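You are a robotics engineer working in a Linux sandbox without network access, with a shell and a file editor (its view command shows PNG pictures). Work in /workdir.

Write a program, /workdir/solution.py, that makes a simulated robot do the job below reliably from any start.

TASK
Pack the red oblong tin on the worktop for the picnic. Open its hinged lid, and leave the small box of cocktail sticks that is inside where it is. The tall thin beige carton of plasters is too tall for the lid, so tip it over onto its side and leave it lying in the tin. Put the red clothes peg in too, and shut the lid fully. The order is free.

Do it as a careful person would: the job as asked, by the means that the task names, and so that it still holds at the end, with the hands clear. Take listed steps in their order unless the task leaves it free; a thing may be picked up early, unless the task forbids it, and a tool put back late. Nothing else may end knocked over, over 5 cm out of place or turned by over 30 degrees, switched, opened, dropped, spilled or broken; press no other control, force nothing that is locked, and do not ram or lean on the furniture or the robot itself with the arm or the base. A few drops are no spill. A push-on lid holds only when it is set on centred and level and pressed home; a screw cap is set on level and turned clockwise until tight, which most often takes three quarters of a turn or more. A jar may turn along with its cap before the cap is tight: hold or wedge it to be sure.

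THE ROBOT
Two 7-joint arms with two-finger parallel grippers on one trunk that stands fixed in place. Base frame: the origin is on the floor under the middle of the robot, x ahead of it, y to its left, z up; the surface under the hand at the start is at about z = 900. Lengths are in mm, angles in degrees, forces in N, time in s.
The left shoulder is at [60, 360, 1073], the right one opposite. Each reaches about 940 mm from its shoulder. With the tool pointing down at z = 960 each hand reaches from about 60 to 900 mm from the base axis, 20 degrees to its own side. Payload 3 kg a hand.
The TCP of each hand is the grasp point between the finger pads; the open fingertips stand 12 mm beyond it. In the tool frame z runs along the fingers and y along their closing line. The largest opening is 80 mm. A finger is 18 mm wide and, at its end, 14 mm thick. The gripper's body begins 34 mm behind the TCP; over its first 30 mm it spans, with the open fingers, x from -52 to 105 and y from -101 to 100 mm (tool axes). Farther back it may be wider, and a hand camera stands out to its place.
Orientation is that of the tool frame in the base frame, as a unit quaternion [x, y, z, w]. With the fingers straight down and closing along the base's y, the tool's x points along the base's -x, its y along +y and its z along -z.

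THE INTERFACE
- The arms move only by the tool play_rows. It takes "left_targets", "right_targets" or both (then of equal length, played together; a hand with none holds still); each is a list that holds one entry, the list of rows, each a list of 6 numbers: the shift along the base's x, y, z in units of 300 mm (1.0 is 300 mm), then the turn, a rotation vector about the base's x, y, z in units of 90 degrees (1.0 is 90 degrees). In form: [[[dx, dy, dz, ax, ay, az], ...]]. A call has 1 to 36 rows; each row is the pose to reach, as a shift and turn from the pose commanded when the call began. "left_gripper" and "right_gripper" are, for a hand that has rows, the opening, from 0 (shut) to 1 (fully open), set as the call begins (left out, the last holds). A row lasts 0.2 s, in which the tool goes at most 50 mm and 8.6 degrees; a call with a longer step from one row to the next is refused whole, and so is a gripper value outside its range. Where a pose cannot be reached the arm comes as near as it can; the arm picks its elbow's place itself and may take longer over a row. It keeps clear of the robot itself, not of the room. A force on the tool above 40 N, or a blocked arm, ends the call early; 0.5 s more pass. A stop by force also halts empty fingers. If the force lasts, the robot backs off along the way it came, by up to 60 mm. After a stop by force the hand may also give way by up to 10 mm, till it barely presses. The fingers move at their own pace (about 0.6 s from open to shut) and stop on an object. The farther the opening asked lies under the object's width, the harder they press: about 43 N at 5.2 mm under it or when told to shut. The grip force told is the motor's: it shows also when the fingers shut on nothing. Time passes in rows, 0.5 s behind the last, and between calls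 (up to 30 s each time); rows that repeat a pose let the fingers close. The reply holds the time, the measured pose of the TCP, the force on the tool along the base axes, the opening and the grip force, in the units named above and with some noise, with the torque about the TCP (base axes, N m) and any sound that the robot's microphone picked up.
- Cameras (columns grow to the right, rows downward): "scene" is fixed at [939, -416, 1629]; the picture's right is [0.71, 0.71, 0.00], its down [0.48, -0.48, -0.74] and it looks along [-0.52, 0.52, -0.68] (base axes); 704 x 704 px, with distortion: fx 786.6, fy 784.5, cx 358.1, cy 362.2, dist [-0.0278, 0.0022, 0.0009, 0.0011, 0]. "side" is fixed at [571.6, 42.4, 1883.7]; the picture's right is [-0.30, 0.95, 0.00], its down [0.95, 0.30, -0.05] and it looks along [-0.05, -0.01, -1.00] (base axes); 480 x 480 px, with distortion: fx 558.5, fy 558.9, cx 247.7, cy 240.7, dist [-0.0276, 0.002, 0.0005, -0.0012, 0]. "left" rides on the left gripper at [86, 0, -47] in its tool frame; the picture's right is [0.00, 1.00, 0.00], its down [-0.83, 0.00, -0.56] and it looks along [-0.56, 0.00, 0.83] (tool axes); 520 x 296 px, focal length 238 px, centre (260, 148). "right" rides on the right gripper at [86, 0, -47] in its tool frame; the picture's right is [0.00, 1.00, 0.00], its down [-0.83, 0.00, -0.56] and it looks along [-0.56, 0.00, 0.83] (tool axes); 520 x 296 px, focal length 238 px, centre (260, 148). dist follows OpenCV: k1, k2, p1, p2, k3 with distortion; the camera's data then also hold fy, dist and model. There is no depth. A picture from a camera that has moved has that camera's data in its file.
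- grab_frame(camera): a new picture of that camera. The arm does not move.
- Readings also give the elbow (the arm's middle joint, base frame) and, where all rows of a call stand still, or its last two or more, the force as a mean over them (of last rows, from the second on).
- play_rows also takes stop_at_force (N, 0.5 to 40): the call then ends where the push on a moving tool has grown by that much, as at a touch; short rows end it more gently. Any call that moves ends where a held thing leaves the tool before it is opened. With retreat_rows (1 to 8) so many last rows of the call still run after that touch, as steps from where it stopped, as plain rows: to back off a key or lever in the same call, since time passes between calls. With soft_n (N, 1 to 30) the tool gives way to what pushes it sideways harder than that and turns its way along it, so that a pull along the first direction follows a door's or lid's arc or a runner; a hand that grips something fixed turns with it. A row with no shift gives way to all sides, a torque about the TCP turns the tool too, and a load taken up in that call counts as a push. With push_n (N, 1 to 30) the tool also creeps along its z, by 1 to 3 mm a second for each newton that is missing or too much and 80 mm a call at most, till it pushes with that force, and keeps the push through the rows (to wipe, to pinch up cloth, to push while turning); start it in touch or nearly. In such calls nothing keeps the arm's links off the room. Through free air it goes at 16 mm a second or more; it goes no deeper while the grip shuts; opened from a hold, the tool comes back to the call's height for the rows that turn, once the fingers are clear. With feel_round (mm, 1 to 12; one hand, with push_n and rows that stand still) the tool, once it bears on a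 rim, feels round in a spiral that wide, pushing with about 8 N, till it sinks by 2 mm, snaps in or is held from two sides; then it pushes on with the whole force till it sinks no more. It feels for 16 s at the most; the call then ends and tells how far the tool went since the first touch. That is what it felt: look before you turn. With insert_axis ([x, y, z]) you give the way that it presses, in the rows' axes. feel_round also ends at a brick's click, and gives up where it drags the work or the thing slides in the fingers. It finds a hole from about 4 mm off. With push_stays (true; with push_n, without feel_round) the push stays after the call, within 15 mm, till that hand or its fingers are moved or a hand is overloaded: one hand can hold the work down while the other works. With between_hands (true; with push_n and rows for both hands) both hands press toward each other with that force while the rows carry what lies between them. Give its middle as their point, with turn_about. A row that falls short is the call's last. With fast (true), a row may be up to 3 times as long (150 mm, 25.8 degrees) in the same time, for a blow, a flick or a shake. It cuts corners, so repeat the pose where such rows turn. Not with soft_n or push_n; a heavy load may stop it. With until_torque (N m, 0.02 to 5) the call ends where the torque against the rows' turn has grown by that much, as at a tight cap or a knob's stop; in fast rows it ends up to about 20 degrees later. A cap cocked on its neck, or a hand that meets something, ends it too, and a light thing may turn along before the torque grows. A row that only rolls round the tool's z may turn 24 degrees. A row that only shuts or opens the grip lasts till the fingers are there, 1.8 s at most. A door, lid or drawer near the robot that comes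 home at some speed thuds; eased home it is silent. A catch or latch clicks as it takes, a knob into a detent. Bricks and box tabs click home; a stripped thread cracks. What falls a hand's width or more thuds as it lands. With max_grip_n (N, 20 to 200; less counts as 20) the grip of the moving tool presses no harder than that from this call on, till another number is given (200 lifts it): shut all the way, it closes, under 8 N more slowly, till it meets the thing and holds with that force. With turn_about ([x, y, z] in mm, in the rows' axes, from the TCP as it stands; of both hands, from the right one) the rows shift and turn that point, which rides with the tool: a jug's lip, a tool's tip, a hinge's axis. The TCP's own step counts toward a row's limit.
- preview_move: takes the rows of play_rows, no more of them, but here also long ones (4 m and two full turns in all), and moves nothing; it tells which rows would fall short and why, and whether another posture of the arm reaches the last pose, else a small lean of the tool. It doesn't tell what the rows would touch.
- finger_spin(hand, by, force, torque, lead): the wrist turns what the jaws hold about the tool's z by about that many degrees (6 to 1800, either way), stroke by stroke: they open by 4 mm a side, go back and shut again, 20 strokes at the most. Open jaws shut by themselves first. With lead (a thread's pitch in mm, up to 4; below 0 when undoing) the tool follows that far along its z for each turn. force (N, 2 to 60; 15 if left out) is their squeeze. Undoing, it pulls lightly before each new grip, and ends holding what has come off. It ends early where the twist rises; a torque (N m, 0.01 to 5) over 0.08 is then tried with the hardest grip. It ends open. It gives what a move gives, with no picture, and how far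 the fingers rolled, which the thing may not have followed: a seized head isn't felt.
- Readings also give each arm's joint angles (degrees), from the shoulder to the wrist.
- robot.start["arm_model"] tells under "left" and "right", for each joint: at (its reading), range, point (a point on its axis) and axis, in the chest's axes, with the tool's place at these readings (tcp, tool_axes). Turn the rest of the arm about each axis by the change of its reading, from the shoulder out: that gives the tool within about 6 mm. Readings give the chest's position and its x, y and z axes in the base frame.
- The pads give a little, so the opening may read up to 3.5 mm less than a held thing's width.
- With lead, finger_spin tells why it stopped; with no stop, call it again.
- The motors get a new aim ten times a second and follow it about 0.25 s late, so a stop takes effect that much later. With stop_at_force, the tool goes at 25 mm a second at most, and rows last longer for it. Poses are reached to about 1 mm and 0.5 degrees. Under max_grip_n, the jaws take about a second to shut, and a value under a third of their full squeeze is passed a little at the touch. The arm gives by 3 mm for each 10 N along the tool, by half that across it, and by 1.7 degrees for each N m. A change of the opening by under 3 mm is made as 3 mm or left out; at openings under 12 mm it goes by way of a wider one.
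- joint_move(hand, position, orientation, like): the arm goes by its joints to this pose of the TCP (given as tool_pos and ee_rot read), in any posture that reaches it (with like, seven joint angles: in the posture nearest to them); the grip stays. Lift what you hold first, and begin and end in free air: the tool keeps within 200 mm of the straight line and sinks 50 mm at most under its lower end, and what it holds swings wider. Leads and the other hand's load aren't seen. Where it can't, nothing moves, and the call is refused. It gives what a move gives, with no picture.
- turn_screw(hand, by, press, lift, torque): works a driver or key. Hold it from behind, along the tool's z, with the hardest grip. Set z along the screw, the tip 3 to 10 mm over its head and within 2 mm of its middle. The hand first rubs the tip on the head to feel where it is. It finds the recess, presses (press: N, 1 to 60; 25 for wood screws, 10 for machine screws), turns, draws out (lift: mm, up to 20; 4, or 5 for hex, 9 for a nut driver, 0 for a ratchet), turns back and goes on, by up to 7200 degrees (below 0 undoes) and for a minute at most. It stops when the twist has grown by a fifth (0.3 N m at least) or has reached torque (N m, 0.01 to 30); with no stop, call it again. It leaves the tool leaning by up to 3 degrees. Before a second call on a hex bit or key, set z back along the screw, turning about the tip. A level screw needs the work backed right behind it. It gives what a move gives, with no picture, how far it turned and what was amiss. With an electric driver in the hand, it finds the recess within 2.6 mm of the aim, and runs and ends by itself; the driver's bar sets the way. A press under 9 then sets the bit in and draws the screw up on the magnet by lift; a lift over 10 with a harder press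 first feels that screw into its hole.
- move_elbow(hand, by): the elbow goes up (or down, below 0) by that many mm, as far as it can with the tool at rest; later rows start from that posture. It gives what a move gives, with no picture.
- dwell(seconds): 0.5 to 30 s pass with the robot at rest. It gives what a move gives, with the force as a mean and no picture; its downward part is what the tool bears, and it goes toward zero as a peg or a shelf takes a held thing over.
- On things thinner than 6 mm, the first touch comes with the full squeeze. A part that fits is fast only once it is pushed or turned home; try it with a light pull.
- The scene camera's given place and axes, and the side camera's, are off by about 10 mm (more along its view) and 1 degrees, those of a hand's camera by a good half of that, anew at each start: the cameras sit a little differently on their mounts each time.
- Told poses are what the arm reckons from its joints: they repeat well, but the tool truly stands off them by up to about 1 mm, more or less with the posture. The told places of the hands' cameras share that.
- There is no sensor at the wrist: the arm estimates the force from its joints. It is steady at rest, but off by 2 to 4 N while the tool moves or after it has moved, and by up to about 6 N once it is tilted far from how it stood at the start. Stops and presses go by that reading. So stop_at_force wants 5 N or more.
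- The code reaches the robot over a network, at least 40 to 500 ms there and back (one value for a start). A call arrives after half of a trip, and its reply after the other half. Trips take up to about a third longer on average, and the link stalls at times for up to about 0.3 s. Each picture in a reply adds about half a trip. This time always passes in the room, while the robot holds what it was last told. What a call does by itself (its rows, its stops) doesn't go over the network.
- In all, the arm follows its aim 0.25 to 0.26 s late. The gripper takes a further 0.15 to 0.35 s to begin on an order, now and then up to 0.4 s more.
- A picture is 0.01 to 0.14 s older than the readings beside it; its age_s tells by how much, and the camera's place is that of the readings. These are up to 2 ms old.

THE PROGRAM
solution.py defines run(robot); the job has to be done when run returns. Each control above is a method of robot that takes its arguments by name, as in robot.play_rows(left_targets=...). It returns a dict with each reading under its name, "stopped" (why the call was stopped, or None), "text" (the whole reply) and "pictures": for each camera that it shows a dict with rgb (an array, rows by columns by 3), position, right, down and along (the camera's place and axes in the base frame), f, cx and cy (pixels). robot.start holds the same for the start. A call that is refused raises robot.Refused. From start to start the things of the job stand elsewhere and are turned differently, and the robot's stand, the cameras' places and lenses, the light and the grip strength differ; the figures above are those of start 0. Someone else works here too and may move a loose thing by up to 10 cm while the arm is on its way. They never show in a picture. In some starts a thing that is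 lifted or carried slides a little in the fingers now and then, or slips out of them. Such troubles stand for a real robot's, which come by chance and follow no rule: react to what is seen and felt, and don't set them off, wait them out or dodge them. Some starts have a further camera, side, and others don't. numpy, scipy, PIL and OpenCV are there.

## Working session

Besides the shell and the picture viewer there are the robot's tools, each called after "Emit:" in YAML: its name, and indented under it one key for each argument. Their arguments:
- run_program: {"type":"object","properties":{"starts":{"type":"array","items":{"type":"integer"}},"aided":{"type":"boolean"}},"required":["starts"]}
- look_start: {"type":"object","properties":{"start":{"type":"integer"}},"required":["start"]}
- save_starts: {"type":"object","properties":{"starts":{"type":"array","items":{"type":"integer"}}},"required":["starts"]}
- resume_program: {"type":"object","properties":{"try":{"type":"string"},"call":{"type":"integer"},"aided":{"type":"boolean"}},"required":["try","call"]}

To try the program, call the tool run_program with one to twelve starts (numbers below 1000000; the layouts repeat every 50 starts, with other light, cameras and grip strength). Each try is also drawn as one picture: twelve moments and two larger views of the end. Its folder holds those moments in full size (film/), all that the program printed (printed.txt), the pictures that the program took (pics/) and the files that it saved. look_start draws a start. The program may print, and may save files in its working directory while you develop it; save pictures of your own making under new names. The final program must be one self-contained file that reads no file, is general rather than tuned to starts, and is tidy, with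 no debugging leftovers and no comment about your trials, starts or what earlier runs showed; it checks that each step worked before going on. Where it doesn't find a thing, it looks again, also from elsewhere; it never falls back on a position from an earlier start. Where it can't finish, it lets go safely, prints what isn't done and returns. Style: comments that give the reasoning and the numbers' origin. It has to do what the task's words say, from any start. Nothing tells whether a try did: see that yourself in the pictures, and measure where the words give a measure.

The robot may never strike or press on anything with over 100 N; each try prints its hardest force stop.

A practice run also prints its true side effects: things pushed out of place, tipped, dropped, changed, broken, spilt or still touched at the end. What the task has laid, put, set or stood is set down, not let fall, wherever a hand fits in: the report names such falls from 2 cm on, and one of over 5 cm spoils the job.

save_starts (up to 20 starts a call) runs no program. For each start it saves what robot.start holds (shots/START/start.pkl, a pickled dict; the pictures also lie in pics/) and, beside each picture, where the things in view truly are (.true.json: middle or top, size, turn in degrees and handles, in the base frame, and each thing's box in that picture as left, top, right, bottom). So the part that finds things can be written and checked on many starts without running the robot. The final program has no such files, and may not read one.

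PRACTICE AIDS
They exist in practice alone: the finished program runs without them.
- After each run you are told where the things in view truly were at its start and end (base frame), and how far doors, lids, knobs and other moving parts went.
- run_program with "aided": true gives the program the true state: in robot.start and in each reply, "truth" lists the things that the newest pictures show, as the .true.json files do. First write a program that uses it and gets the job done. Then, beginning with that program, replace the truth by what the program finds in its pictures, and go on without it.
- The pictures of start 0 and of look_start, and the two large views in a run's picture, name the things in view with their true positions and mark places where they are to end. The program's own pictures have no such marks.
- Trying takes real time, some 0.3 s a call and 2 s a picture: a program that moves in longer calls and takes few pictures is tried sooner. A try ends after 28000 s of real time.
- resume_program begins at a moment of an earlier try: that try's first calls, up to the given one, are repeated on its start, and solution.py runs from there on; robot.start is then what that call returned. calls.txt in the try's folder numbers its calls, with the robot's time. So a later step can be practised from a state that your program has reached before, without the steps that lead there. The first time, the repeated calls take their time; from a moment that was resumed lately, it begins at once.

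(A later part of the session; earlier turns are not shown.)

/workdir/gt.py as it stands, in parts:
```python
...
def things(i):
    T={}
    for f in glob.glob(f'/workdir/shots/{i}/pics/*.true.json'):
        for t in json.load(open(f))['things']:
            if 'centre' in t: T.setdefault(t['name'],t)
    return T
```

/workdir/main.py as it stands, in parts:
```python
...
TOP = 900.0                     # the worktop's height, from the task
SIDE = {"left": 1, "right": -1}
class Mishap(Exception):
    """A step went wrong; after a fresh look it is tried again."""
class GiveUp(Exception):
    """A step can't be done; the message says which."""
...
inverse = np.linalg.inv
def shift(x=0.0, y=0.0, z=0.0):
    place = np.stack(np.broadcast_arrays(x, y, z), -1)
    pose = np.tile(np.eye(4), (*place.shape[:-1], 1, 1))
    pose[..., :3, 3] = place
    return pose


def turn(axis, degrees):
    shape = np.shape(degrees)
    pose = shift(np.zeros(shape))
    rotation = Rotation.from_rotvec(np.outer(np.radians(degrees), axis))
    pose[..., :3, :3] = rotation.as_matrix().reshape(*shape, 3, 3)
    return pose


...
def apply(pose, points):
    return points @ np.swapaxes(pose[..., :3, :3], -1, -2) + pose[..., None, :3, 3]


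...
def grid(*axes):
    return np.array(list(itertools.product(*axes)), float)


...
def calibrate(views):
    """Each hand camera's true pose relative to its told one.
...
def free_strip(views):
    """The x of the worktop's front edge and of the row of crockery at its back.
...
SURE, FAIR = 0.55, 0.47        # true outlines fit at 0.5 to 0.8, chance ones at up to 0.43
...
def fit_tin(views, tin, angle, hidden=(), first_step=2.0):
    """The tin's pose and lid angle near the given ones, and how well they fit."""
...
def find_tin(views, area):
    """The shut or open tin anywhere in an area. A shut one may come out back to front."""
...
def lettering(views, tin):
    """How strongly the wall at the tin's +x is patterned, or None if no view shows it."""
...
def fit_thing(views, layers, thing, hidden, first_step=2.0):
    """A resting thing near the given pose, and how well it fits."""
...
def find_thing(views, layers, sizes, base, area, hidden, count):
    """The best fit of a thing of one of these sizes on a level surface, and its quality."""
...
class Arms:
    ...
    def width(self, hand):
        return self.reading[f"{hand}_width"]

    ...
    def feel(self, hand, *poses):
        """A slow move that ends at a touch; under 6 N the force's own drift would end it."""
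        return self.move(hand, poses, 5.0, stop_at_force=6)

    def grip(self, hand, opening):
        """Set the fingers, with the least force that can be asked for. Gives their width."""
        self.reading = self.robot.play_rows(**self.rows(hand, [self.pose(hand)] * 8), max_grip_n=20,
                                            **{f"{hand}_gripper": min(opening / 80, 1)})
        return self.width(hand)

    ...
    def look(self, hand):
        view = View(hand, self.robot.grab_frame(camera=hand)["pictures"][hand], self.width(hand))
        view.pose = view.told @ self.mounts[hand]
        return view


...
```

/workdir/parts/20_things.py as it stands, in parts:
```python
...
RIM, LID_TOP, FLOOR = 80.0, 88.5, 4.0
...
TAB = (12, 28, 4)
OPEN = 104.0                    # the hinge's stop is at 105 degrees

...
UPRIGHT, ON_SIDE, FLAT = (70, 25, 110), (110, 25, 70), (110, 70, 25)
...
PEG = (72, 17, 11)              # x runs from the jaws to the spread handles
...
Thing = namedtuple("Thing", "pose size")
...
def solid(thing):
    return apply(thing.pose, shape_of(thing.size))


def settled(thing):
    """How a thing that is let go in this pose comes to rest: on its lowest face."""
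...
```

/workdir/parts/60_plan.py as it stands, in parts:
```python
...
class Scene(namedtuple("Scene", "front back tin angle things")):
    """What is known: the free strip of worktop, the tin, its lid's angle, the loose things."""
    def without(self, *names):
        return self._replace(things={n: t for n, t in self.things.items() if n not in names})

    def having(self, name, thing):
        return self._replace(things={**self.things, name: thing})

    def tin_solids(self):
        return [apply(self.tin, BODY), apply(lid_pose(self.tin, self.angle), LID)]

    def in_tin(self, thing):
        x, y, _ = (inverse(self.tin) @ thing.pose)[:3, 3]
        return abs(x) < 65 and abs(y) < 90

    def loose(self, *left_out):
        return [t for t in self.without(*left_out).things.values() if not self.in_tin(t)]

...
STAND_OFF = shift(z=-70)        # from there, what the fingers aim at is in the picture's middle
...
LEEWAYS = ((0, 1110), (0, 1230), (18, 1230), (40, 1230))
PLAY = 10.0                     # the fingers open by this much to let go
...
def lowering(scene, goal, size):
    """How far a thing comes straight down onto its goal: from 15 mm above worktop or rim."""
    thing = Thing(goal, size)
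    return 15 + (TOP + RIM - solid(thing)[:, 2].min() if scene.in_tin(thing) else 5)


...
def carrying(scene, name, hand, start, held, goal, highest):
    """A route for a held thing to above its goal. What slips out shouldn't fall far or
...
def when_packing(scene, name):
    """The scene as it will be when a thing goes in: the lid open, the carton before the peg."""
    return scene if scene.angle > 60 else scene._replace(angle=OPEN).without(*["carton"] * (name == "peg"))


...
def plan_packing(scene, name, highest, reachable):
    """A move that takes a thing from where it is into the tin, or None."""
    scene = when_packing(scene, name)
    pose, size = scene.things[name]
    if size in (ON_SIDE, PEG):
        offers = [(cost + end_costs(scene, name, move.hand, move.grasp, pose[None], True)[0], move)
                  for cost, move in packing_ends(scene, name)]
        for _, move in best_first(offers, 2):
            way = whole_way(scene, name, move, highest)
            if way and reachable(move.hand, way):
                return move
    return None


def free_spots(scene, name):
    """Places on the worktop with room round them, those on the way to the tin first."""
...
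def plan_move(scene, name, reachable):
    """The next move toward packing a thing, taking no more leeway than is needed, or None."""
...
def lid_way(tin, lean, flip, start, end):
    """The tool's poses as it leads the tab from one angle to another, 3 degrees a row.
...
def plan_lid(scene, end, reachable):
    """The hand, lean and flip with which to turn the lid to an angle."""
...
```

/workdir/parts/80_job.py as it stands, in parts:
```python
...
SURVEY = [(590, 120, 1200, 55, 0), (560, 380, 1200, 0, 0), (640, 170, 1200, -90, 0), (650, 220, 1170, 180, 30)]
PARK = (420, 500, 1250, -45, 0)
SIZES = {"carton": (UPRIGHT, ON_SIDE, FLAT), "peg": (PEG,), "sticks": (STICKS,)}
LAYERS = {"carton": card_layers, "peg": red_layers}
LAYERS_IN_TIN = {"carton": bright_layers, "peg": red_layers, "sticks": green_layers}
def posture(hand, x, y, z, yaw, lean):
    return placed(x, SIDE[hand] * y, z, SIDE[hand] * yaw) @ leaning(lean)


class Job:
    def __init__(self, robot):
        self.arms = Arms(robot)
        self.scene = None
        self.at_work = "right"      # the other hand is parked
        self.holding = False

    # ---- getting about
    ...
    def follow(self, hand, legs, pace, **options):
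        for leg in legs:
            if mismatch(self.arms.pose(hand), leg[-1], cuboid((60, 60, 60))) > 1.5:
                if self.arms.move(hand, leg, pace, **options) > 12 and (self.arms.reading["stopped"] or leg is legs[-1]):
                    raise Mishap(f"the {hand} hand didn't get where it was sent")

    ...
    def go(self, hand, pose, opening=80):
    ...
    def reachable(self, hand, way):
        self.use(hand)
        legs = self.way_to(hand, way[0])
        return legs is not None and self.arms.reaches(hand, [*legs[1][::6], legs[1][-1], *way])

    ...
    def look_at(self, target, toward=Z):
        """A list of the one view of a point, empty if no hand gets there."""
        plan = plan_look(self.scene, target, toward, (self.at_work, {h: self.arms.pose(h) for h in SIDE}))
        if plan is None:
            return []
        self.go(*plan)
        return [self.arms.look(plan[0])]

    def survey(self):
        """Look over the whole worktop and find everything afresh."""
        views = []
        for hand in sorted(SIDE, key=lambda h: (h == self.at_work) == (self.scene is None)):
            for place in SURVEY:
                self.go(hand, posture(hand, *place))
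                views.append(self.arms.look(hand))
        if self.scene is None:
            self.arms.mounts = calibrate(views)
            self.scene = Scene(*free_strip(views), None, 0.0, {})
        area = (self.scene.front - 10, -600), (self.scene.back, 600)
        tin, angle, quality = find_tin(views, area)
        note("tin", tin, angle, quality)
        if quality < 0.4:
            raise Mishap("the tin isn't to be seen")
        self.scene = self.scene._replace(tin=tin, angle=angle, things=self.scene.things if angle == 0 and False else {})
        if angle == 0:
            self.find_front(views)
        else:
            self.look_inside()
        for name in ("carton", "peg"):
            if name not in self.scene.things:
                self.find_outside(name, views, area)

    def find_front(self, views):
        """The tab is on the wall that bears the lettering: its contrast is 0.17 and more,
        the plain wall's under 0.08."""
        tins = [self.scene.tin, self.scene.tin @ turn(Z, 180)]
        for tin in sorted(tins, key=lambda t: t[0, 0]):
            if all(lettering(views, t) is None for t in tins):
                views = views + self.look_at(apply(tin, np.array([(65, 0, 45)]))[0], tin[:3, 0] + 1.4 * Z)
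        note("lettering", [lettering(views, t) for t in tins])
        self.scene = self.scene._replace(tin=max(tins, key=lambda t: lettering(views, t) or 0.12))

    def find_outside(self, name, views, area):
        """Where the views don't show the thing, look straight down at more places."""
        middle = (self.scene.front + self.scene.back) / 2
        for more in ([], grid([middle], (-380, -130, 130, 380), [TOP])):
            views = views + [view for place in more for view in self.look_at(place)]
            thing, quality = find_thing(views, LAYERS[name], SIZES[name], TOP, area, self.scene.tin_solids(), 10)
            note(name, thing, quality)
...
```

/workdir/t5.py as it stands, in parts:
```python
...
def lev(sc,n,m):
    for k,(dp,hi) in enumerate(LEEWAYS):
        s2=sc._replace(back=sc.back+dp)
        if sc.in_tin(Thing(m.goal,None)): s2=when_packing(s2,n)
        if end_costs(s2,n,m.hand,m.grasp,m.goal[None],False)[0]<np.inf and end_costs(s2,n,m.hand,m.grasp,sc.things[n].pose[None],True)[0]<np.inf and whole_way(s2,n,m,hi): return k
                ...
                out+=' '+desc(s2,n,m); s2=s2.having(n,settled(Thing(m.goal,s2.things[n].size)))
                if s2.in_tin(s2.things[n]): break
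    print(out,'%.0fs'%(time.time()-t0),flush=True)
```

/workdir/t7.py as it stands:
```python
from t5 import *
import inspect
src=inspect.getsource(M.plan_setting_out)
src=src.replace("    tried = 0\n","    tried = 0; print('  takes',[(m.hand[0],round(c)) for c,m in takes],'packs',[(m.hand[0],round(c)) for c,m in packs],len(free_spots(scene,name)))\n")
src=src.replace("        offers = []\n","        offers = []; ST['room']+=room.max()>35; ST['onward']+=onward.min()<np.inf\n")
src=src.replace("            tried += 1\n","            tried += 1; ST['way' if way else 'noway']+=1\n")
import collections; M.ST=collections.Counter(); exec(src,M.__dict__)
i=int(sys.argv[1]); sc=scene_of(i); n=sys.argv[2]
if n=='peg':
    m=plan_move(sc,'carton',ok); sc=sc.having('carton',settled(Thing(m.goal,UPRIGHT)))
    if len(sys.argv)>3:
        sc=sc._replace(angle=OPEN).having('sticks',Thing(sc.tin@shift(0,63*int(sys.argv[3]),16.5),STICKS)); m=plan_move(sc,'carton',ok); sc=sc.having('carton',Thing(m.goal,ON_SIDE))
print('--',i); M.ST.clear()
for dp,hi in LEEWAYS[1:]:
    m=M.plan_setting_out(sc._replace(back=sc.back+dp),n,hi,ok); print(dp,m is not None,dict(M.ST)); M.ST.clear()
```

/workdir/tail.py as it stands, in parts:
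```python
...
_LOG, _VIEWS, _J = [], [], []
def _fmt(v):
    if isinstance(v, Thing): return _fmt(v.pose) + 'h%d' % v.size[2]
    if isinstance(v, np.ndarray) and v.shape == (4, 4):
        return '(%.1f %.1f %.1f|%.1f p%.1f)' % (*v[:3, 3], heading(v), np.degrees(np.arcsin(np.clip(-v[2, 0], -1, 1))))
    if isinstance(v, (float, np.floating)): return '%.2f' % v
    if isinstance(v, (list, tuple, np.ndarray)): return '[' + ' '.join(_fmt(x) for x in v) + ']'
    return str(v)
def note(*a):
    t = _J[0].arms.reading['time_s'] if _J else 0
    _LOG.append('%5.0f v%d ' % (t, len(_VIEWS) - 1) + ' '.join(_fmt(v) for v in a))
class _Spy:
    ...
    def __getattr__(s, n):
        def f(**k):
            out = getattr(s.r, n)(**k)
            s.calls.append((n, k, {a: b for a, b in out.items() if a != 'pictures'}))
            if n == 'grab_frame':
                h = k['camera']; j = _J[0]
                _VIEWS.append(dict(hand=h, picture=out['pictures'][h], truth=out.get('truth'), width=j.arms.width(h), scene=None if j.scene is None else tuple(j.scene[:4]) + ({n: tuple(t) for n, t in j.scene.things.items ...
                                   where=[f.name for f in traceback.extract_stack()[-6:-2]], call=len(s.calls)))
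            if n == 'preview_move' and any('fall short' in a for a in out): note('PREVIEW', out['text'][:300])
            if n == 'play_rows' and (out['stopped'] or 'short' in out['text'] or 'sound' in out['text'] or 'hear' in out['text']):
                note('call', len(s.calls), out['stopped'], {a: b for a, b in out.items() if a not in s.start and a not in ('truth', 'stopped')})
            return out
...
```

```bash
cd /workdir && python3 - <<'EOF'
p='/workdir/parts/60_plan.py'
s=open(p).read()
def rep(a,b):
    global s
    assert a in s, a
    s=s.replace(a,b)
rep('''    scene = when_packing(scene, name)
    pose, size = scene.things[name]
    if size in (ON_SIDE, PEG):''','''    ahead, scene = scene.angle < AJAR, when_packing(scene, name)
    pose, size = scene.things[name]
    if size in (ON_SIDE, PEG):''')
rep('''            if way and reachable(move.hand, way):
                return move
    return None


def free_spots''','''            if way and (ahead or reachable(move.hand, way)):
                return move
    return None


def free_spots''')
rep("scene if scene.angle > 60 else","scene if scene.angle >= AJAR else")
rep('''    def in_tin(self, thing):
        x, y, _ = (inverse(self.tin) @ thing.pose)[:3, 3]
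''','''    def in_tin(self, pose):
        x, y, _ = (inverse(self.tin) @ pose)[:3, 3]
''')
rep("if not self.in_tin(t)]","if not self.in_tin(t.pose)]")
rep('''    thing = Thing(goal, size)
    return 15 + (TOP + RIM - solid(thing)[:, 2].min() if scene.in_tin(thing) else 5)''','''    return 15 + (TOP + RIM - solid(Thing(goal, size))[:, 2].min() if scene.in_tin(goal) else 5)''')
rep('''    def loose(self''','''    def with_tin(self, tin, angle):
        """What is in the tin moves with it."""
        moved = tin @ inverse(self.tin)
        inside = {n: Thing(moved @ t.pose, t.size) for n, t in self.things.items() if self.in_tin(t.pose)}
        return self._replace(tin=tin, angle=angle, things={**self.things, **inside})

    def inside(self):
        return [n for n, t in self.things.items() if self.in_tin(t.pose)]

    def loose(self''')
rep("return [t for t in self.without(*left_out).things.values() if not self.in_tin(t.pose)]","return list(self.without(*left_out, *self.inside()).things.values())")
open(p,'w').write(s)
p='/workdir/parts/20_things.py'
s=open(p).read()
rep("OPEN = 104.0 ","AJAR = 90.0                     # a lid under this angle overhangs the tin\nOPEN = 104.0 ")
open(p,'w').write(s)
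for f in ('t5.py','t7.py'):
    s=open(f).read(); s=s.replace("in_tin(Thing(m.goal,None))","in_tin(m.goal)").replace("s2.in_tin(s2.things[n])","s2.in_tin(s2.things[n].pose)"); open(f,'w').write(s)

p='/workdir/parts/80_job.py'
s=open(p).read()
a=s.index("    def survey(self)")
s=s[:a].replace("        self.holding = False\n","")+'''    def survey(self):
        """Look over the whole worktop and find everything afresh."""
        views = []
        for hand in sorted(SIDE, key=lambda h: (h == self.at_work) == (self.scene is None)):
            for place in SURVEY:
                self.go(hand, posture(hand, *place))
                views.append(self.arms.look(hand))
        if self.scene is None:
            self.arms.mounts = calibrate(views)
        front, back = self.scene[:2] if self.scene else free_strip(views)
        area = (front - 10, -600), (back + 20, 600)
        tin, angle, quality = find_tin(views, area)
        note("tin", tin, angle, quality)
        if quality < 0.4:
            raise Mishap("the tin isn't to be seen")
        scene = self.scene or Scene(front, back, tin, angle, {})
        self.scene = scene.without(*set(scene.things) - set(scene.inside())).with_tin(tin, angle)
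        if angle == 0:
            self.find_front(views)
        elif angle >= AJAR:
            self.look_inside()
        for name in ("carton", "peg"):
            if name not in self.scene.things:
                self.find_outside(name, views, area)

    def find_front(self, views):
        """The tab is on the wall that bears the lettering: its contrast is 0.17 and more,
        the plain wall's under 0.08."""
        tins = [self.scene.tin, self.scene.tin @ turn(Z, 180)]
        for tin in sorted(tins, key=lambda t: t[0, 0]):
            if all(lettering(views, t) is None for t in tins):
                views = views + self.look_at(apply(tin, np.array([(65, 0, 45)]))[0], tin[:3, 0] + 1.4 * Z)
        note("lettering", [lettering(views, t) for t in tins])
        self.scene = self.scene.with_tin(max(tins, key=lambda t: lettering(views, t) or 0.12), 0.0)

    def find_outside(self, name, views, area):
        """Where the views don't show the thing, look straight down at more places."""
        middle = (self.scene.front + self.scene.back) / 2
        for more in ([], grid([middle], (-380, -130, 130, 380), [TOP])):
            views = views + [view for place in more for view in self.look_at(place)]
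            thing, quality = find_thing(views, LAYERS[name], SIZES[name], TOP, area, self.scene.tin_solids(), 10)
            note(name, thing, quality)
            if quality > FAIR:
                self.scene = self.scene.having(name, thing)
                return
        raise Mishap(f"the {name} isn't to be seen")

    def look_inside(self):
        """Measure the open tin and what lies in it."""
        views = self.look_at(self.scene.tin[:3, 3])
        self.refit_tin(views)
        scene = self.scene.without(*self.scene.inside())
        corners = apply(scene.tin, grid((-50, 50), (-75, 75), [0]))[:, :2]
        for name in [n for n in SIZES if n not in scene.things]:
            sizes = (ON_SIDE, FLAT, UPRIGHT) if name == "carton" else SIZES[name]
            thing, quality = find_thing(views, LAYERS_IN_TIN[name], sizes, TOP + FLOOR, (corners.min(0), corners.max(0)), [], 4)
            note("inside", name, thing, quality)
            if quality > (FAIR if name == "carton" else 0.3) and scene.in_tin(thing.pose):
                scene = scene.having(name, thing)
        self.scene = scene

    def refit_tin(self, views, hidden=()):
        scene = self.scene
        tin, angle, quality = fit_tin(views, scene.tin, scene.angle, [*map(solid, scene.loose()), *hidden], 4.0)
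        note("tin", tin, angle, quality)
        if quality < 0.35:
            raise Mishap("the tin isn't where it was")
        self.scene = scene.with_tin(tin, angle)

    def refit_thing(self, name, view):
        """Measure a thing on the worktop from close by. One that was pushed along itself
        still fits its old place fairly well, so the surroundings are searched too."""
        old, hidden = self.scene.things[name], self.scene.tin_solids()
        thing, quality = fit_thing([view], LAYERS[name], old, hidden)
        area = old.pose[:2, 3] - 60, old.pose[:2, 3] + 60
        rival, rival_quality = find_thing([view], LAYERS[name], [old.size], TOP, area, hidden, 3)
        note(name, thing, quality, rival, rival_quality)
        if quality < 0.4 or rival_quality > quality + 0.1 and np.linalg.norm((rival.pose - thing.pose)[:, 3]) > 6:
            raise Mishap(f"the {name} isn't where it was")
        self.scene = self.scene.having(name, thing)
        return thing

    # ---- handling

    def check_grip(self, name, hand, grasp):
        """The pads give by up to 3.5 mm, and the peg tapers."""
        note("width", self.arms.width(hand), grasp.width)
        if abs(self.arms.width(hand) - grasp.width) > 5:
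            raise Mishap(f"the {name} isn't in the fingers as it should be")

    def take(self, name, hand, grasp):
        """Grip a thing and lift it by 20 mm."""
        self.go(hand, self.scene.things[name].pose @ grasp.reach @ STAND_OFF, grasp.opening)
        tool = self.refit_thing(name, self.arms.look(hand)).pose @ grasp.reach
        try:
            if self.arms.feel(hand, tool @ shift(z=-55), tool) > 4:
                raise Mishap(f"the fingers met something on their way to the {name}")
            self.arms.grip(hand, 0)
            self.arms.look(hand)
            self.check_grip(name, hand, grasp)
        except Mishap:
            self.arms.grip(hand, grasp.opening)
            self.arms.feel(hand, tool @ STAND_OFF)
            raise
        self.arms.feel(hand, shift(z=20) @ tool)

    def carry(self, name, hand, held, goal):
        for deeper, highest in LEEWAYS:
            scene = self.scene._replace(back=self.scene.back + deeper)
            legs = carrying(scene, name, hand, self.arms.pose(hand), held, goal, highest + 25)
            if legs:
                return self.follow(hand, legs, 25)
        raise Mishap(f"there is no clear way for the {name}")

    def put(self, name, hand, grasp, goal):
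        """Carry the held thing to above its goal, lower it, let go and draw back."""
        held = Thing(inverse(grasp.hold), self.scene.things[name].size)
        self.arms.look(hand)
        self.check_grip(name, hand, grasp)
        self.carry(name, hand, held, goal)
        view = self.arms.look(hand)
        self.check_grip(name, hand, grasp)
        if self.scene.in_tin(goal):
            in_tin = inverse(self.scene.tin) @ goal
            self.refit_tin([view], [apply(view.tool, solid(held))])
            goal = self.scene.tin @ in_tin
        tool = goal @ inverse(held.pose)
        above = shift(z=lowering(self.scene, goal, held.size)) @ tool
        short = self.arms.feel(hand, above, tool)
        note("put short", short, self.arms.reading["stopped"])
        # A thing that has slid down in the fingers touches early, but the sticks' box is 25 mm high.
        if short > 20:
            self.arms.feel(hand, above)
            raise Mishap(f"the {name} met something on its way down")
        self.release(hand)
        self.scene = self.scene.having(name, settled(Thing(goal, held.size)))

    def release(self, hand):
        self.arms.grip(hand, self.arms.width(hand) + PLAY)
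        self.arms.feel(hand, self.arms.pose(hand) @ STAND_OFF)

    def transfer(self, name, move):
        hand, grasp, goal = move
        note("move", name, hand, goal, grasp.cost, goal @ grasp.hold)
        self.take(name, hand, grasp)
        try:
            self.put(name, hand, grasp, goal)
        except Mishap:
            if self.arms.width(hand) > 4:
                self.put(name, hand, grasp, self.scene.things[name].pose)
            raise
        if not self.scene.in_tin(goal):
            self.refit_thing(name, self.arms.look(hand))
            return
        self.look_inside()
        if name not in self.scene.things:
            raise Mishap(f"the {name} isn't to be seen in the tin")

    def turn_lid(self, end):
        """Lead the lid by its tab. The pinch is so light that the tab swivels between the pads."""
        hand, lean, flip = plan_lid(self.scene, end, self.reachable)
        note("lid", hand, lean, flip)
        self.go(hand, lid_way(self.scene.tin, lean, flip, self.scene.angle, end)[0] @ STAND_OFF, 45)
        self.refit_tin([self.arms.look(hand)])
        way = lid_way(self.scene.tin, lean, flip, self.scene.angle, end)
        try:
            if self.arms.feel(hand, way[0] @ shift(z=-40), way[0]) > 5:
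                raise Mishap("the fingers met something on their way to the tab")
            note("tab width", self.arms.grip(hand, TAB[1] - 1.5))
            if self.arms.width(hand) < TAB[1] - 0.8:
                raise Mishap("the tab isn't between the fingers")
            short = self.arms.move(hand, way[1:], 7.0, stop_at_force=12)
            note("lid short", short, self.arms.width(hand), self.arms.reading["stopped"])
            self.scene = self.scene._replace(angle=end)
            if short > 12 or self.arms.width(hand) < TAB[1] - 0.8:
                raise Mishap("the lid didn't go all the way")
        finally:
            self.arms.grip(hand, 45)
            self.arms.feel(hand, self.arms.pose(hand) @ shift(z=-30))

    def press_lid(self):
        """Press the lid home with shut fingers. Their height at the touch tells if it is."""
        hand = self.at_work
        tool = self.arms.pose(hand)
        lowest = 12 * -tool[2, 2] + 9 * abs(tool[2, 0])
        tool[:3, 3] = apply(self.scene.tin, np.array([(40, 0, LID_TOP + lowest)]))[0]
        self.arms.move(hand, [shift(z=25) @ tool], 20, **{f"{hand}_gripper": 0})
        self.arms.feel(hand, shift(z=-4) @ tool)
        gape = self.arms.pose(hand)[2, 3] - tool[2, 3]
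        note("gape", gape, self.arms.reading[f"{hand}_contact_force"], self.arms.reading["stopped"])
        self.arms.move(hand, [shift(z=60) @ tool], 20)

    # ---- the order of things

    def waiting(self):
        inside = self.scene.inside() if self.scene else []
        return [name for name in ("carton", "peg") if name not in inside]

    def step(self):
        """Do the next thing that the scene calls for. Tells whether that was the last."""
        waiting, is_open = self.waiting(), self.scene.angle >= AJAR
        if not waiting:
            self.turn_lid(0.0)
            self.press_lid()
            return True
        # The open lid is in the way, so things are set out for packing before it goes up.
        for name in waiting:
            move = plan_move(self.scene, name, self.reachable)
            if move and (is_open or not self.scene.in_tin(move.goal)):
                self.transfer(name, move)
                return False
        if is_open:
            raise GiveUp(f"no hand can bring the {waiting[0]} into the tin")
        self.turn_lid(OPEN)
        self.look_inside()
        return False

    def work(self):
        for _ in range(6):
            try:
                self.survey()
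                for _ in range(12):
                    if self.step():
                        return
            except Mishap as mishap:
                print(f"Looking again: {mishap}.")
                note("MISHAP", mishap)
        raise GiveUp("too much went wrong")


def run(robot):
    job = Job(robot)
    try:
        job.work()
        job.go(job.at_work, posture(job.at_work, *PARK))
    except (GiveUp, Mishap) as reason:
        print("Not done:", reason)
'''
open(p,'w').write(s)
s=open('tail.py').read()
s=s.replace("note('call', len(s.calls), out['stopped'], {a: b for a, b in out.items() if a not in s.start and a not in ('truth', 'stopped')})","note('call', len(s.calls), (out['stopped'] or '')[:70], {a: str(b)[:150] for a, b in out.items() if a not in s.start and a not in ('truth', 'stopped') and 'allow' not in a and 'stopped' not in a and 'mean' not in a})")
s=s.replace("def _fmt(v):\n","def _fmt(v):\n    if isinstance(v, str) and v.startswith('stopped in'): return 'STOP'\n")
open('tail.py','w').write(s)
EOF
sh build.sh
```

```text
1279 solution.py
```

Emit:
run_program:
  starts: [0,1,2,4,7,9,11,13]
  aided: true

```text
start 0: the program ran to its end; ended at 412 s after 170 calls; force stops 0; side effects: clothes peg was let fall 2 cm into its place; picture: runs/009_start0/film.png
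truly, at the start (base frame, mm): crackers tin lid middle [595.0, -84.0, 985.0], turned to -0.0 degrees (shut 0.0, open 105.0); fabric plasters box middle [614.0, 203.0, 955.0], turned -73.0 degrees; clothes peg middle [568.0, -247.0, 905.0], turned 43.0 degrees; crackers tin middle [595.0, -84.0, 940.0], turned 142.0 degrees; clothes peg jaw middle [573.0, -254.0, 905.0], turned to -0.0 degrees (shut 0.0, open 17.0); egg middle [824.0, -348.0, 931.0], turned 0.0 degrees; juice glass middle [840.0, -220.0, 945.0], turned 0.0 degrees; egg middle [824.0, -400.0, 931.0], turned 0.0 degrees; egg middle [876.0, -348.0, 931.0], turned 0.0 degrees; egg middle [824.0, -452.0, 931.0], turned 0.0 degrees
truly, at the end (base frame, mm): crackers tin lid middle [580.0, -103.0, 985.0], turned to -0.0 degrees (shut 0.0, open 105.0); fabric plasters box middle [606.0, -125.0, 939.0], turned 68.0 degrees; crackers tin top [579.0, -103.0, 904.0], turned 142.0 degrees; clothes peg middle [576.0, -81.0, 909.0], turned 56.0 degrees; crackers tin middle [579.0, -103.0, 940.0], turned 142.0 degrees
truly, parts that move: crackers tin lid turns from 0 (shut) to 105 (open) degrees: -0 at the start, -0 to 95 on the way, -0 at the end; clothes peg jaw turns from 0 (shut) to 17 (open) degrees: -0 at the start, -0 to -0 on the way, -0 at the end; linen top drawer slides from 0 (shut) to 380 (open) mm: 0 at the start, 0 to 0 on the way, 0 at the end; baking drawer slides from 0 (shut) to 380 (open) mm: 0 at the start, 0 to 0 on the way, 0 at the end; linen second drawer slides from 0 (shut) to 380 (open) mm: 0 at the start, 0 to 0 on the way, 0 at the end
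Looking again: the peg isn't in the fingers as it should be.
Looking again: the tin isn't where it was.

start 1: the program ran to its end; ended at 300 s after 129 calls; force stops 0; side effects: none; picture: runs/009_start1/film.png
truly, at the start (base frame, mm): crackers tin lid middle [702.0, 23.0, 985.0], turned to -0.0 degrees (shut 0.0, open 105.0); fabric plasters box middle [697.0, 380.0, 955.0], turned -98.0 degrees; clothes peg middle [740.0, -244.0, 905.0], turned 20.0 degrees; crackers tin middle [703.0, 23.0, 940.0], turned -85.0 degrees
truly, at the end (base frame, mm): crackers tin lid middle [713.0, 22.0, 985.0], turned to -0.0 degrees (shut 0.0, open 105.0); fabric plasters box middle [713.0, 58.0, 939.0], turned 54.0 degrees; crackers tin top [714.0, 22.0, 904.0], turned -85.0 degrees; clothes peg middle [696.0, 1.0, 909.0], turned -171.0 degrees; crackers tin middle [714.0, 22.0, 940.0], turned -85.0 degrees
truly, parts that move: crackers tin lid turns from 0 (shut) to 105 (open) degrees: -0 at the start, -0 to 101.2 on the way, -0 at the end; coffee mill crank turns from 0 (shut) to 360 (open) degrees: 0 at the start, 0 to 0 on the way, 0 at the end; coffee mill drawer slides from 0 (shut) to 75 (open) mm: -0 at the start, -0 to -0 on the way, -0 at the end; clothes peg jaw turns from 0 (shut) to 17 (open) degrees: -0 at the start, -0 to -0 on the way, -0 at the end; egg boiler switch turns from 0 (shut) to 30 (open) degrees: -0 at the start, -0 to -0 on the way, -0 at the end; linen top drawer slides from 0 (shut) to 380 (open) mm: 0 at the start, 0 to 0 on the way, 0 at the end; baking drawer slides from 0 (shut) to 380 (open) mm: 0 at the start, 0 to 0 on the way, 0 at the end; milk frother button slides from 0 (shut) to 3 (open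) mm: -0 at the start, -0 to -0 on the way, -0 at the end

start 2: the program ran to its end; ended at 300 s after 133 calls; force stops 0; side effects: none; picture: runs/009_start2/film.png
truly, at the start (base frame, mm): crackers tin lid middle [626.0, -15.0, 985.0], turned to -0.0 degrees (shut 0.0, open 105.0); fabric plasters box middle [649.0, 372.0, 955.0], turned -113.0 degrees; clothes peg middle [618.0, -165.0, 905.0], turned -28.0 degrees; crackers tin middle [626.0, -14.0, 940.0], turned -6.0 degrees; clothes peg jaw middle [613.0, -172.0, 905.0], turned to -0.0 degrees (shut 0.0, open 17.0)
truly, at the end (base frame, mm): crackers tin lid middle [624.0, -17.0, 985.0], turned to -0.0 degrees (shut 0.0, open 105.0); fabric plasters box middle [590.0, -13.0, 939.0], turned -84.0 degrees; clothes peg middle [642.0, -37.0, 909.0], turned -91.0 degrees; crackers tin middle [624.0, -16.0, 940.0], turned -6.0 degrees
truly, parts that move: crackers tin lid turns from 0 (shut) to 105 (open) degrees: -0 at the start, -0 to 105 on the way, -0 at the end; clothes peg jaw turns from 0 (shut) to 17 (open) degrees: -0 at the start, -0 to -0 on the way, -0 at the end; coffee mill drawer slides from 0 (shut) to 75 (open) mm: -0 at the start, -0 to -0 on the way, -0 at the end; egg boiler switch turns from 0 (shut) to 30 (open) degrees: -0 at the start, -0 to -0 on the way, -0 at the end; baking drawer slides from 0 (shut) to 380 (open) mm: 0 at the start, 0 to 0 on the way, 0 at the end; milk frother button slides from 0 (shut) to 3 (open) mm: -0 at the start, -0 to -0 on the way, -0 at the end; linen top drawer slides from 0 (shut) to 380 (open) mm: 0 at the start, 0 to 0 on the way, 0 at the end

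start 4: the program ran to its end; ended at 305 s after 110 calls; force stops 0; side effects: none; picture: runs/009_start4/film.png
truly, at the start (base frame, mm): crackers tin lid middle [565.0, -116.0, 985.0], turned to -0.0 degrees (shut 0.0, open 105.0); fabric plasters box middle [634.0, 457.0, 955.0], turned 78.0 degrees; clothes peg middle [648.0, -279.0, 905.0], turned 87.0 degrees; crackers tin middle [566.0, -116.0, 940.0], turned -74.0 degrees; clothes peg jaw middle [656.0, -280.0, 905.0], turned to -0.0 degrees (shut 0.0, open 17.0); egg middle [824.0, -350.0, 931.0], turned 0.0 degrees
truly, at the end (base frame, mm): crackers tin lid middle [559.0, -116.0, 985.0], turned to -0.0 degrees (shut 0.0, open 105.0); fabric plasters box middle [549.0, -82.0, 939.0], turned 29.0 degrees; crackers tin top [560.0, -115.0, 904.0], turned -73.0 degrees; clothes peg middle [551.0, -135.0, 909.0], turned 23.0 degrees; crackers tin middle [560.0, -115.0, 940.0], turned -73.0 degrees
truly, parts that move: crackers tin lid turns from 0 (shut) to 105 (open) degrees: -0 at the start, -0 to 105 on the way, -0 at the end; clothes peg jaw turns from 0 (shut) to 17 (open) degrees: -0 at the start, -0 to -0 on the way, -0 at the end; coffee mill crank turns from 0 (shut) to 360 (open) degrees: 0 at the start, 0 to 0 on the way, 0 at the end; coffee mill drawer slides from 0 (shut) to 75 (open) mm: -0 at the start, -0 to -0 on the way, -0 at the end; egg boiler switch turns from 0 (shut) to 30 (open) degrees: -0 at the start, -0 to -0 on the way, -0 at the end; baking drawer slides from 0 (shut) to 380 (open) mm: 0 at the start, 0 to 0 on the way, 0 at the end; milk frother button slides from 0 (shut) to 3 (open) mm: -0 at the start, -0 to -0 on the way, -0 at the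 end; linen top drawer slides from 0 (shut) to 380 (open) mm: 0 at the start, 0 to 0 on the way, 0 at the end

start 7: the program ran to its end; ended at 793 s after 299 calls; force stops 0; side effects: none; picture: runs/009_start7/film.png
truly, at the start (base frame, mm): crackers tin lid middle [656.0, -19.0, 985.0], turned to -0.0 degrees (shut 0.0, open 105.0); fabric plasters box middle [694.0, 260.0, 955.0], turned -172.0 degrees; clothes peg middle [780.0, -189.0, 905.0], turned -70.0 degrees; crackers tin middle [656.0, -20.0, 940.0], turned 167.0 degrees
truly, at the end (base frame, mm): crackers tin lid middle [656.0, -30.0, 985.0], turned to -0.0 degrees (shut 0.0, open 105.0); fabric plasters box middle [692.0, -39.0, 939.0], turned -75.0 degrees; crackers tin top [656.0, -31.0, 904.0], turned 168.0 degrees; clothes peg middle [639.0, -19.0, 909.0], turned 81.0 degrees; crackers tin middle [656.0, -31.0, 940.0], turned 168.0 degrees
truly, parts that move: crackers tin lid turns from 0 (shut) to 105 (open) degrees: -0 at the start, -0 to 100.8 on the way, -0 at the end; clothes peg jaw turns from 0 (shut) to 17 (open) degrees: -0 at the start, -0 to -0 on the way, -0 at the end; linen top drawer slides from 0 (shut) to 380 (open) mm: 0 at the start, 0 to 0 on the way, 0 at the end; baking drawer slides from 0 (shut) to 380 (open) mm: 0 at the start, 0 to 0 on the way, 0 at the end; coffee mill drawer slides from 0 (shut) to 75 (open) mm: -0 at the start, -0 to -0 on the way, -0 at the end; egg boiler switch turns from 0 (shut) to 30 (open) degrees: -0 at the start, -0 to -0 on the way, -0 at the end; coffee mill crank turns from 0 (shut) to 360 (open) degrees: 0 at the start, 0 to 0 on the way, 0 at the end
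Looking again: the peg isn't in the fingers as it should be.
Looking again: the peg isn't in the fingers as it should be.
Looking again: the right hand didn't get where it was sent.
Looking again: the right hand didn't get where it was sent.

start 9: the program ran to its end; ended at 310 s after 110 calls; force stops 0; side effects: none; picture: runs/009_start9/film.png
truly, at the start (base frame, mm): crackers tin lid middle [563.0, -197.0, 985.0], turned to -0.0 degrees (shut 0.0, open 105.0); fabric plasters box middle [687.0, 196.0, 955.0], turned -63.0 degrees; clothes peg middle [575.0, -425.0, 905.0], turned 75.0 degrees; crackers tin middle [562.0, -197.0, 940.0], turned 84.0 degrees; clothes peg jaw middle [583.0, -428.0, 905.0], turned to -0.0 degrees (shut 0.0, open 17.0)
truly, at the end (base frame, mm): crackers tin lid middle [564.0, -198.0, 985.0], turned to -0.0 degrees (shut 0.0, open 105.0); fabric plasters box middle [555.0, -233.0, 939.0], turned -160.0 degrees; clothes peg middle [585.0, -175.0, 909.0], turned -1.0 degrees; crackers tin middle [563.0, -198.0, 940.0], turned 83.0 degrees
truly, parts that move: crackers tin lid turns from 0 (shut) to 105 (open) degrees: -0 at the start, -0 to 104 on the way, -0 at the end; clothes peg jaw turns from 0 (shut) to 17 (open) degrees: -0 at the start, -0 to -0 on the way, -0 at the end; coffee mill drawer slides from 0 (shut) to 75 (open) mm: -0 at the start, -0 to -0 on the way, -0 at the end; egg boiler switch turns from 0 (shut) to 30 (open) degrees: -0 at the start, -0 to -0 on the way, -0 at the end; linen top drawer slides from 0 (shut) to 380 (open) mm: 0 at the start, 0 to 0 on the way, 0 at the end; milk frother button slides from 0 (shut) to 3 (open) mm: -0 at the start, -0 to -0 on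 the way, -0 at the end; tub drawer slides from 0 (shut) to 380 (open) mm: 0 at the start, 0 to 0 on the way, 0 at the end

start 11: the program ran to its end; ended at 435 s after 180 calls; force stops 0; side effects: none; picture: runs/009_start11/film.png
truly, at the start (base frame, mm): crackers tin lid middle [598.0, 67.0, 985.0], turned to -0.0 degrees (shut 0.0, open 105.0); fabric plasters box middle [728.0, 255.0, 955.0], turned 72.0 degrees; clothes peg middle [605.0, -121.0, 905.0], turned -157.0 degrees; crackers tin middle [597.0, 67.0, 940.0], turned 97.0 degrees; clothes peg jaw middle [602.0, -113.0, 905.0], turned to -0.0 degrees (shut 0.0, open 17.0); egg middle [824.0, -298.0, 931.0], turned 0.0 degrees; juice glass middle [840.0, -170.0, 945.0], turned 0.0 degrees; egg middle [824.0, -350.0, 931.0], turned 0.0 degrees; egg middle [824.0, -402.0, 931.0], turned 0.0 degrees; egg middle [876.0, -298.0, 931.0], turned 0.0 degrees; egg tray middle [850.0, -350.0, 921.0], turned -90.0 degrees
truly, at the end (base frame, mm): crackers tin lid middle [598.0, 66.0, 985.0], turned to -0.0 degrees (shut 0.0, open 105.0); fabric plasters box middle [600.0, 31.0, 939.0], turned -131.0 degrees; crackers tin top [597.0, 66.0, 904.0], turned 96.0 degrees; clothes peg middle [602.0, 86.0, 909.0], turned 7.0 degrees; crackers tin middle [597.0, 66.0, 940.0], turned 96.0 degrees
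truly, parts that move: crackers tin lid turns from 0 (shut) to 105 (open) degrees: -0 at the start, -0 to 104.8 on the way, -0 at the end; clothes peg jaw turns from 0 (shut) to 17 (open) degrees: -0 at the start, -0 to -0 on the way, -0 at the end; coffee mill drawer slides from 0 (shut) to 75 (open) mm: -0 at the start, -0 to -0 on the way, -0 at the end; egg boiler switch turns from 0 (shut) to 30 (open) degrees: -0 at the start, -0 to -0 on the way, -0 at the end; linen top drawer slides from 0 (shut) to 380 (open) mm: 0 at the start, 0 to 0 on the way, 0 at the end; milk frother button slides from 0 (shut) to 3 (open) mm: -0 at the start, -0 to -0 on the way, -0 at the end; linen second drawer slides from 0 (shut) to 380 (open) mm: 0 at the start, 0 to 0 on the way, 0 at the end
Looking again: the fingers met something on their way to the peg.

start 13: the program ran to its end; ended at 438 s after 162 calls; force stops 0; side effects: none; picture: runs/009_start13/film.png
truly, at the start (base frame, mm): crackers tin lid middle [592.0, -261.0, 985.0], turned to -0.0 degrees (shut 0.0, open 105.0); fabric plasters box middle [595.0, 370.0, 955.0], turned -5.0 degrees; clothes peg middle [636.0, -470.0, 905.0], turned -146.0 degrees; crackers tin middle [593.0, -261.0, 940.0], turned -98.0 degrees
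truly, at the end (base frame, mm): crackers tin lid middle [585.0, -260.0, 985.0], turned to -0.0 degrees (shut 0.0, open 105.0); fabric plasters box middle [589.0, -223.0, 939.0], turned -156.0 degrees; clothes peg middle [569.0, -272.0, 909.0], turned -10.0 degrees; crackers tin middle [585.0, -260.0, 940.0], turned -97.0 degrees; clothes peg jaw middle [567.0, -280.0, 909.0], turned to -0.0 degrees (shut 0.0, open 17.0)
truly, parts that move: crackers tin lid turns from 0 (shut) to 105 (open) degrees: -0 at the start, -0 to 105 on the way, -0 at the end; clothes peg jaw turns from 0 (shut) to 17 (open) degrees: -0 at the start, -0 to -0 on the way, -0 at the end; coffee mill crank turns from 0 (shut) to 360 (open) degrees: 0 at the start, 0 to 0 on the way, 0 at the end; citrus press lever turns from -75 (shut) to 0 (open) degrees: -75 at the start, -75 to -75 on the way, -75 at the end; egg boiler switch turns from 0 (shut) to 30 (open) degrees: -0 at the start, -0 to -0 on the way, -0 at the end; baking drawer slides from 0 (shut) to 380 (open) mm: 0 at the start, 0 to 0 on the way, 0 at the end; milk frother button slides from 0 (shut) to 3 (open) mm: -0 at the start, -0 to -0 on the way, -0 at the end; linen top drawer slides from 0 (shut) to 380 (open) mm: 0 at the start, 0 to 0 on the way, 0 at the end
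Looking again: the fingers met something on their way to the peg.
```

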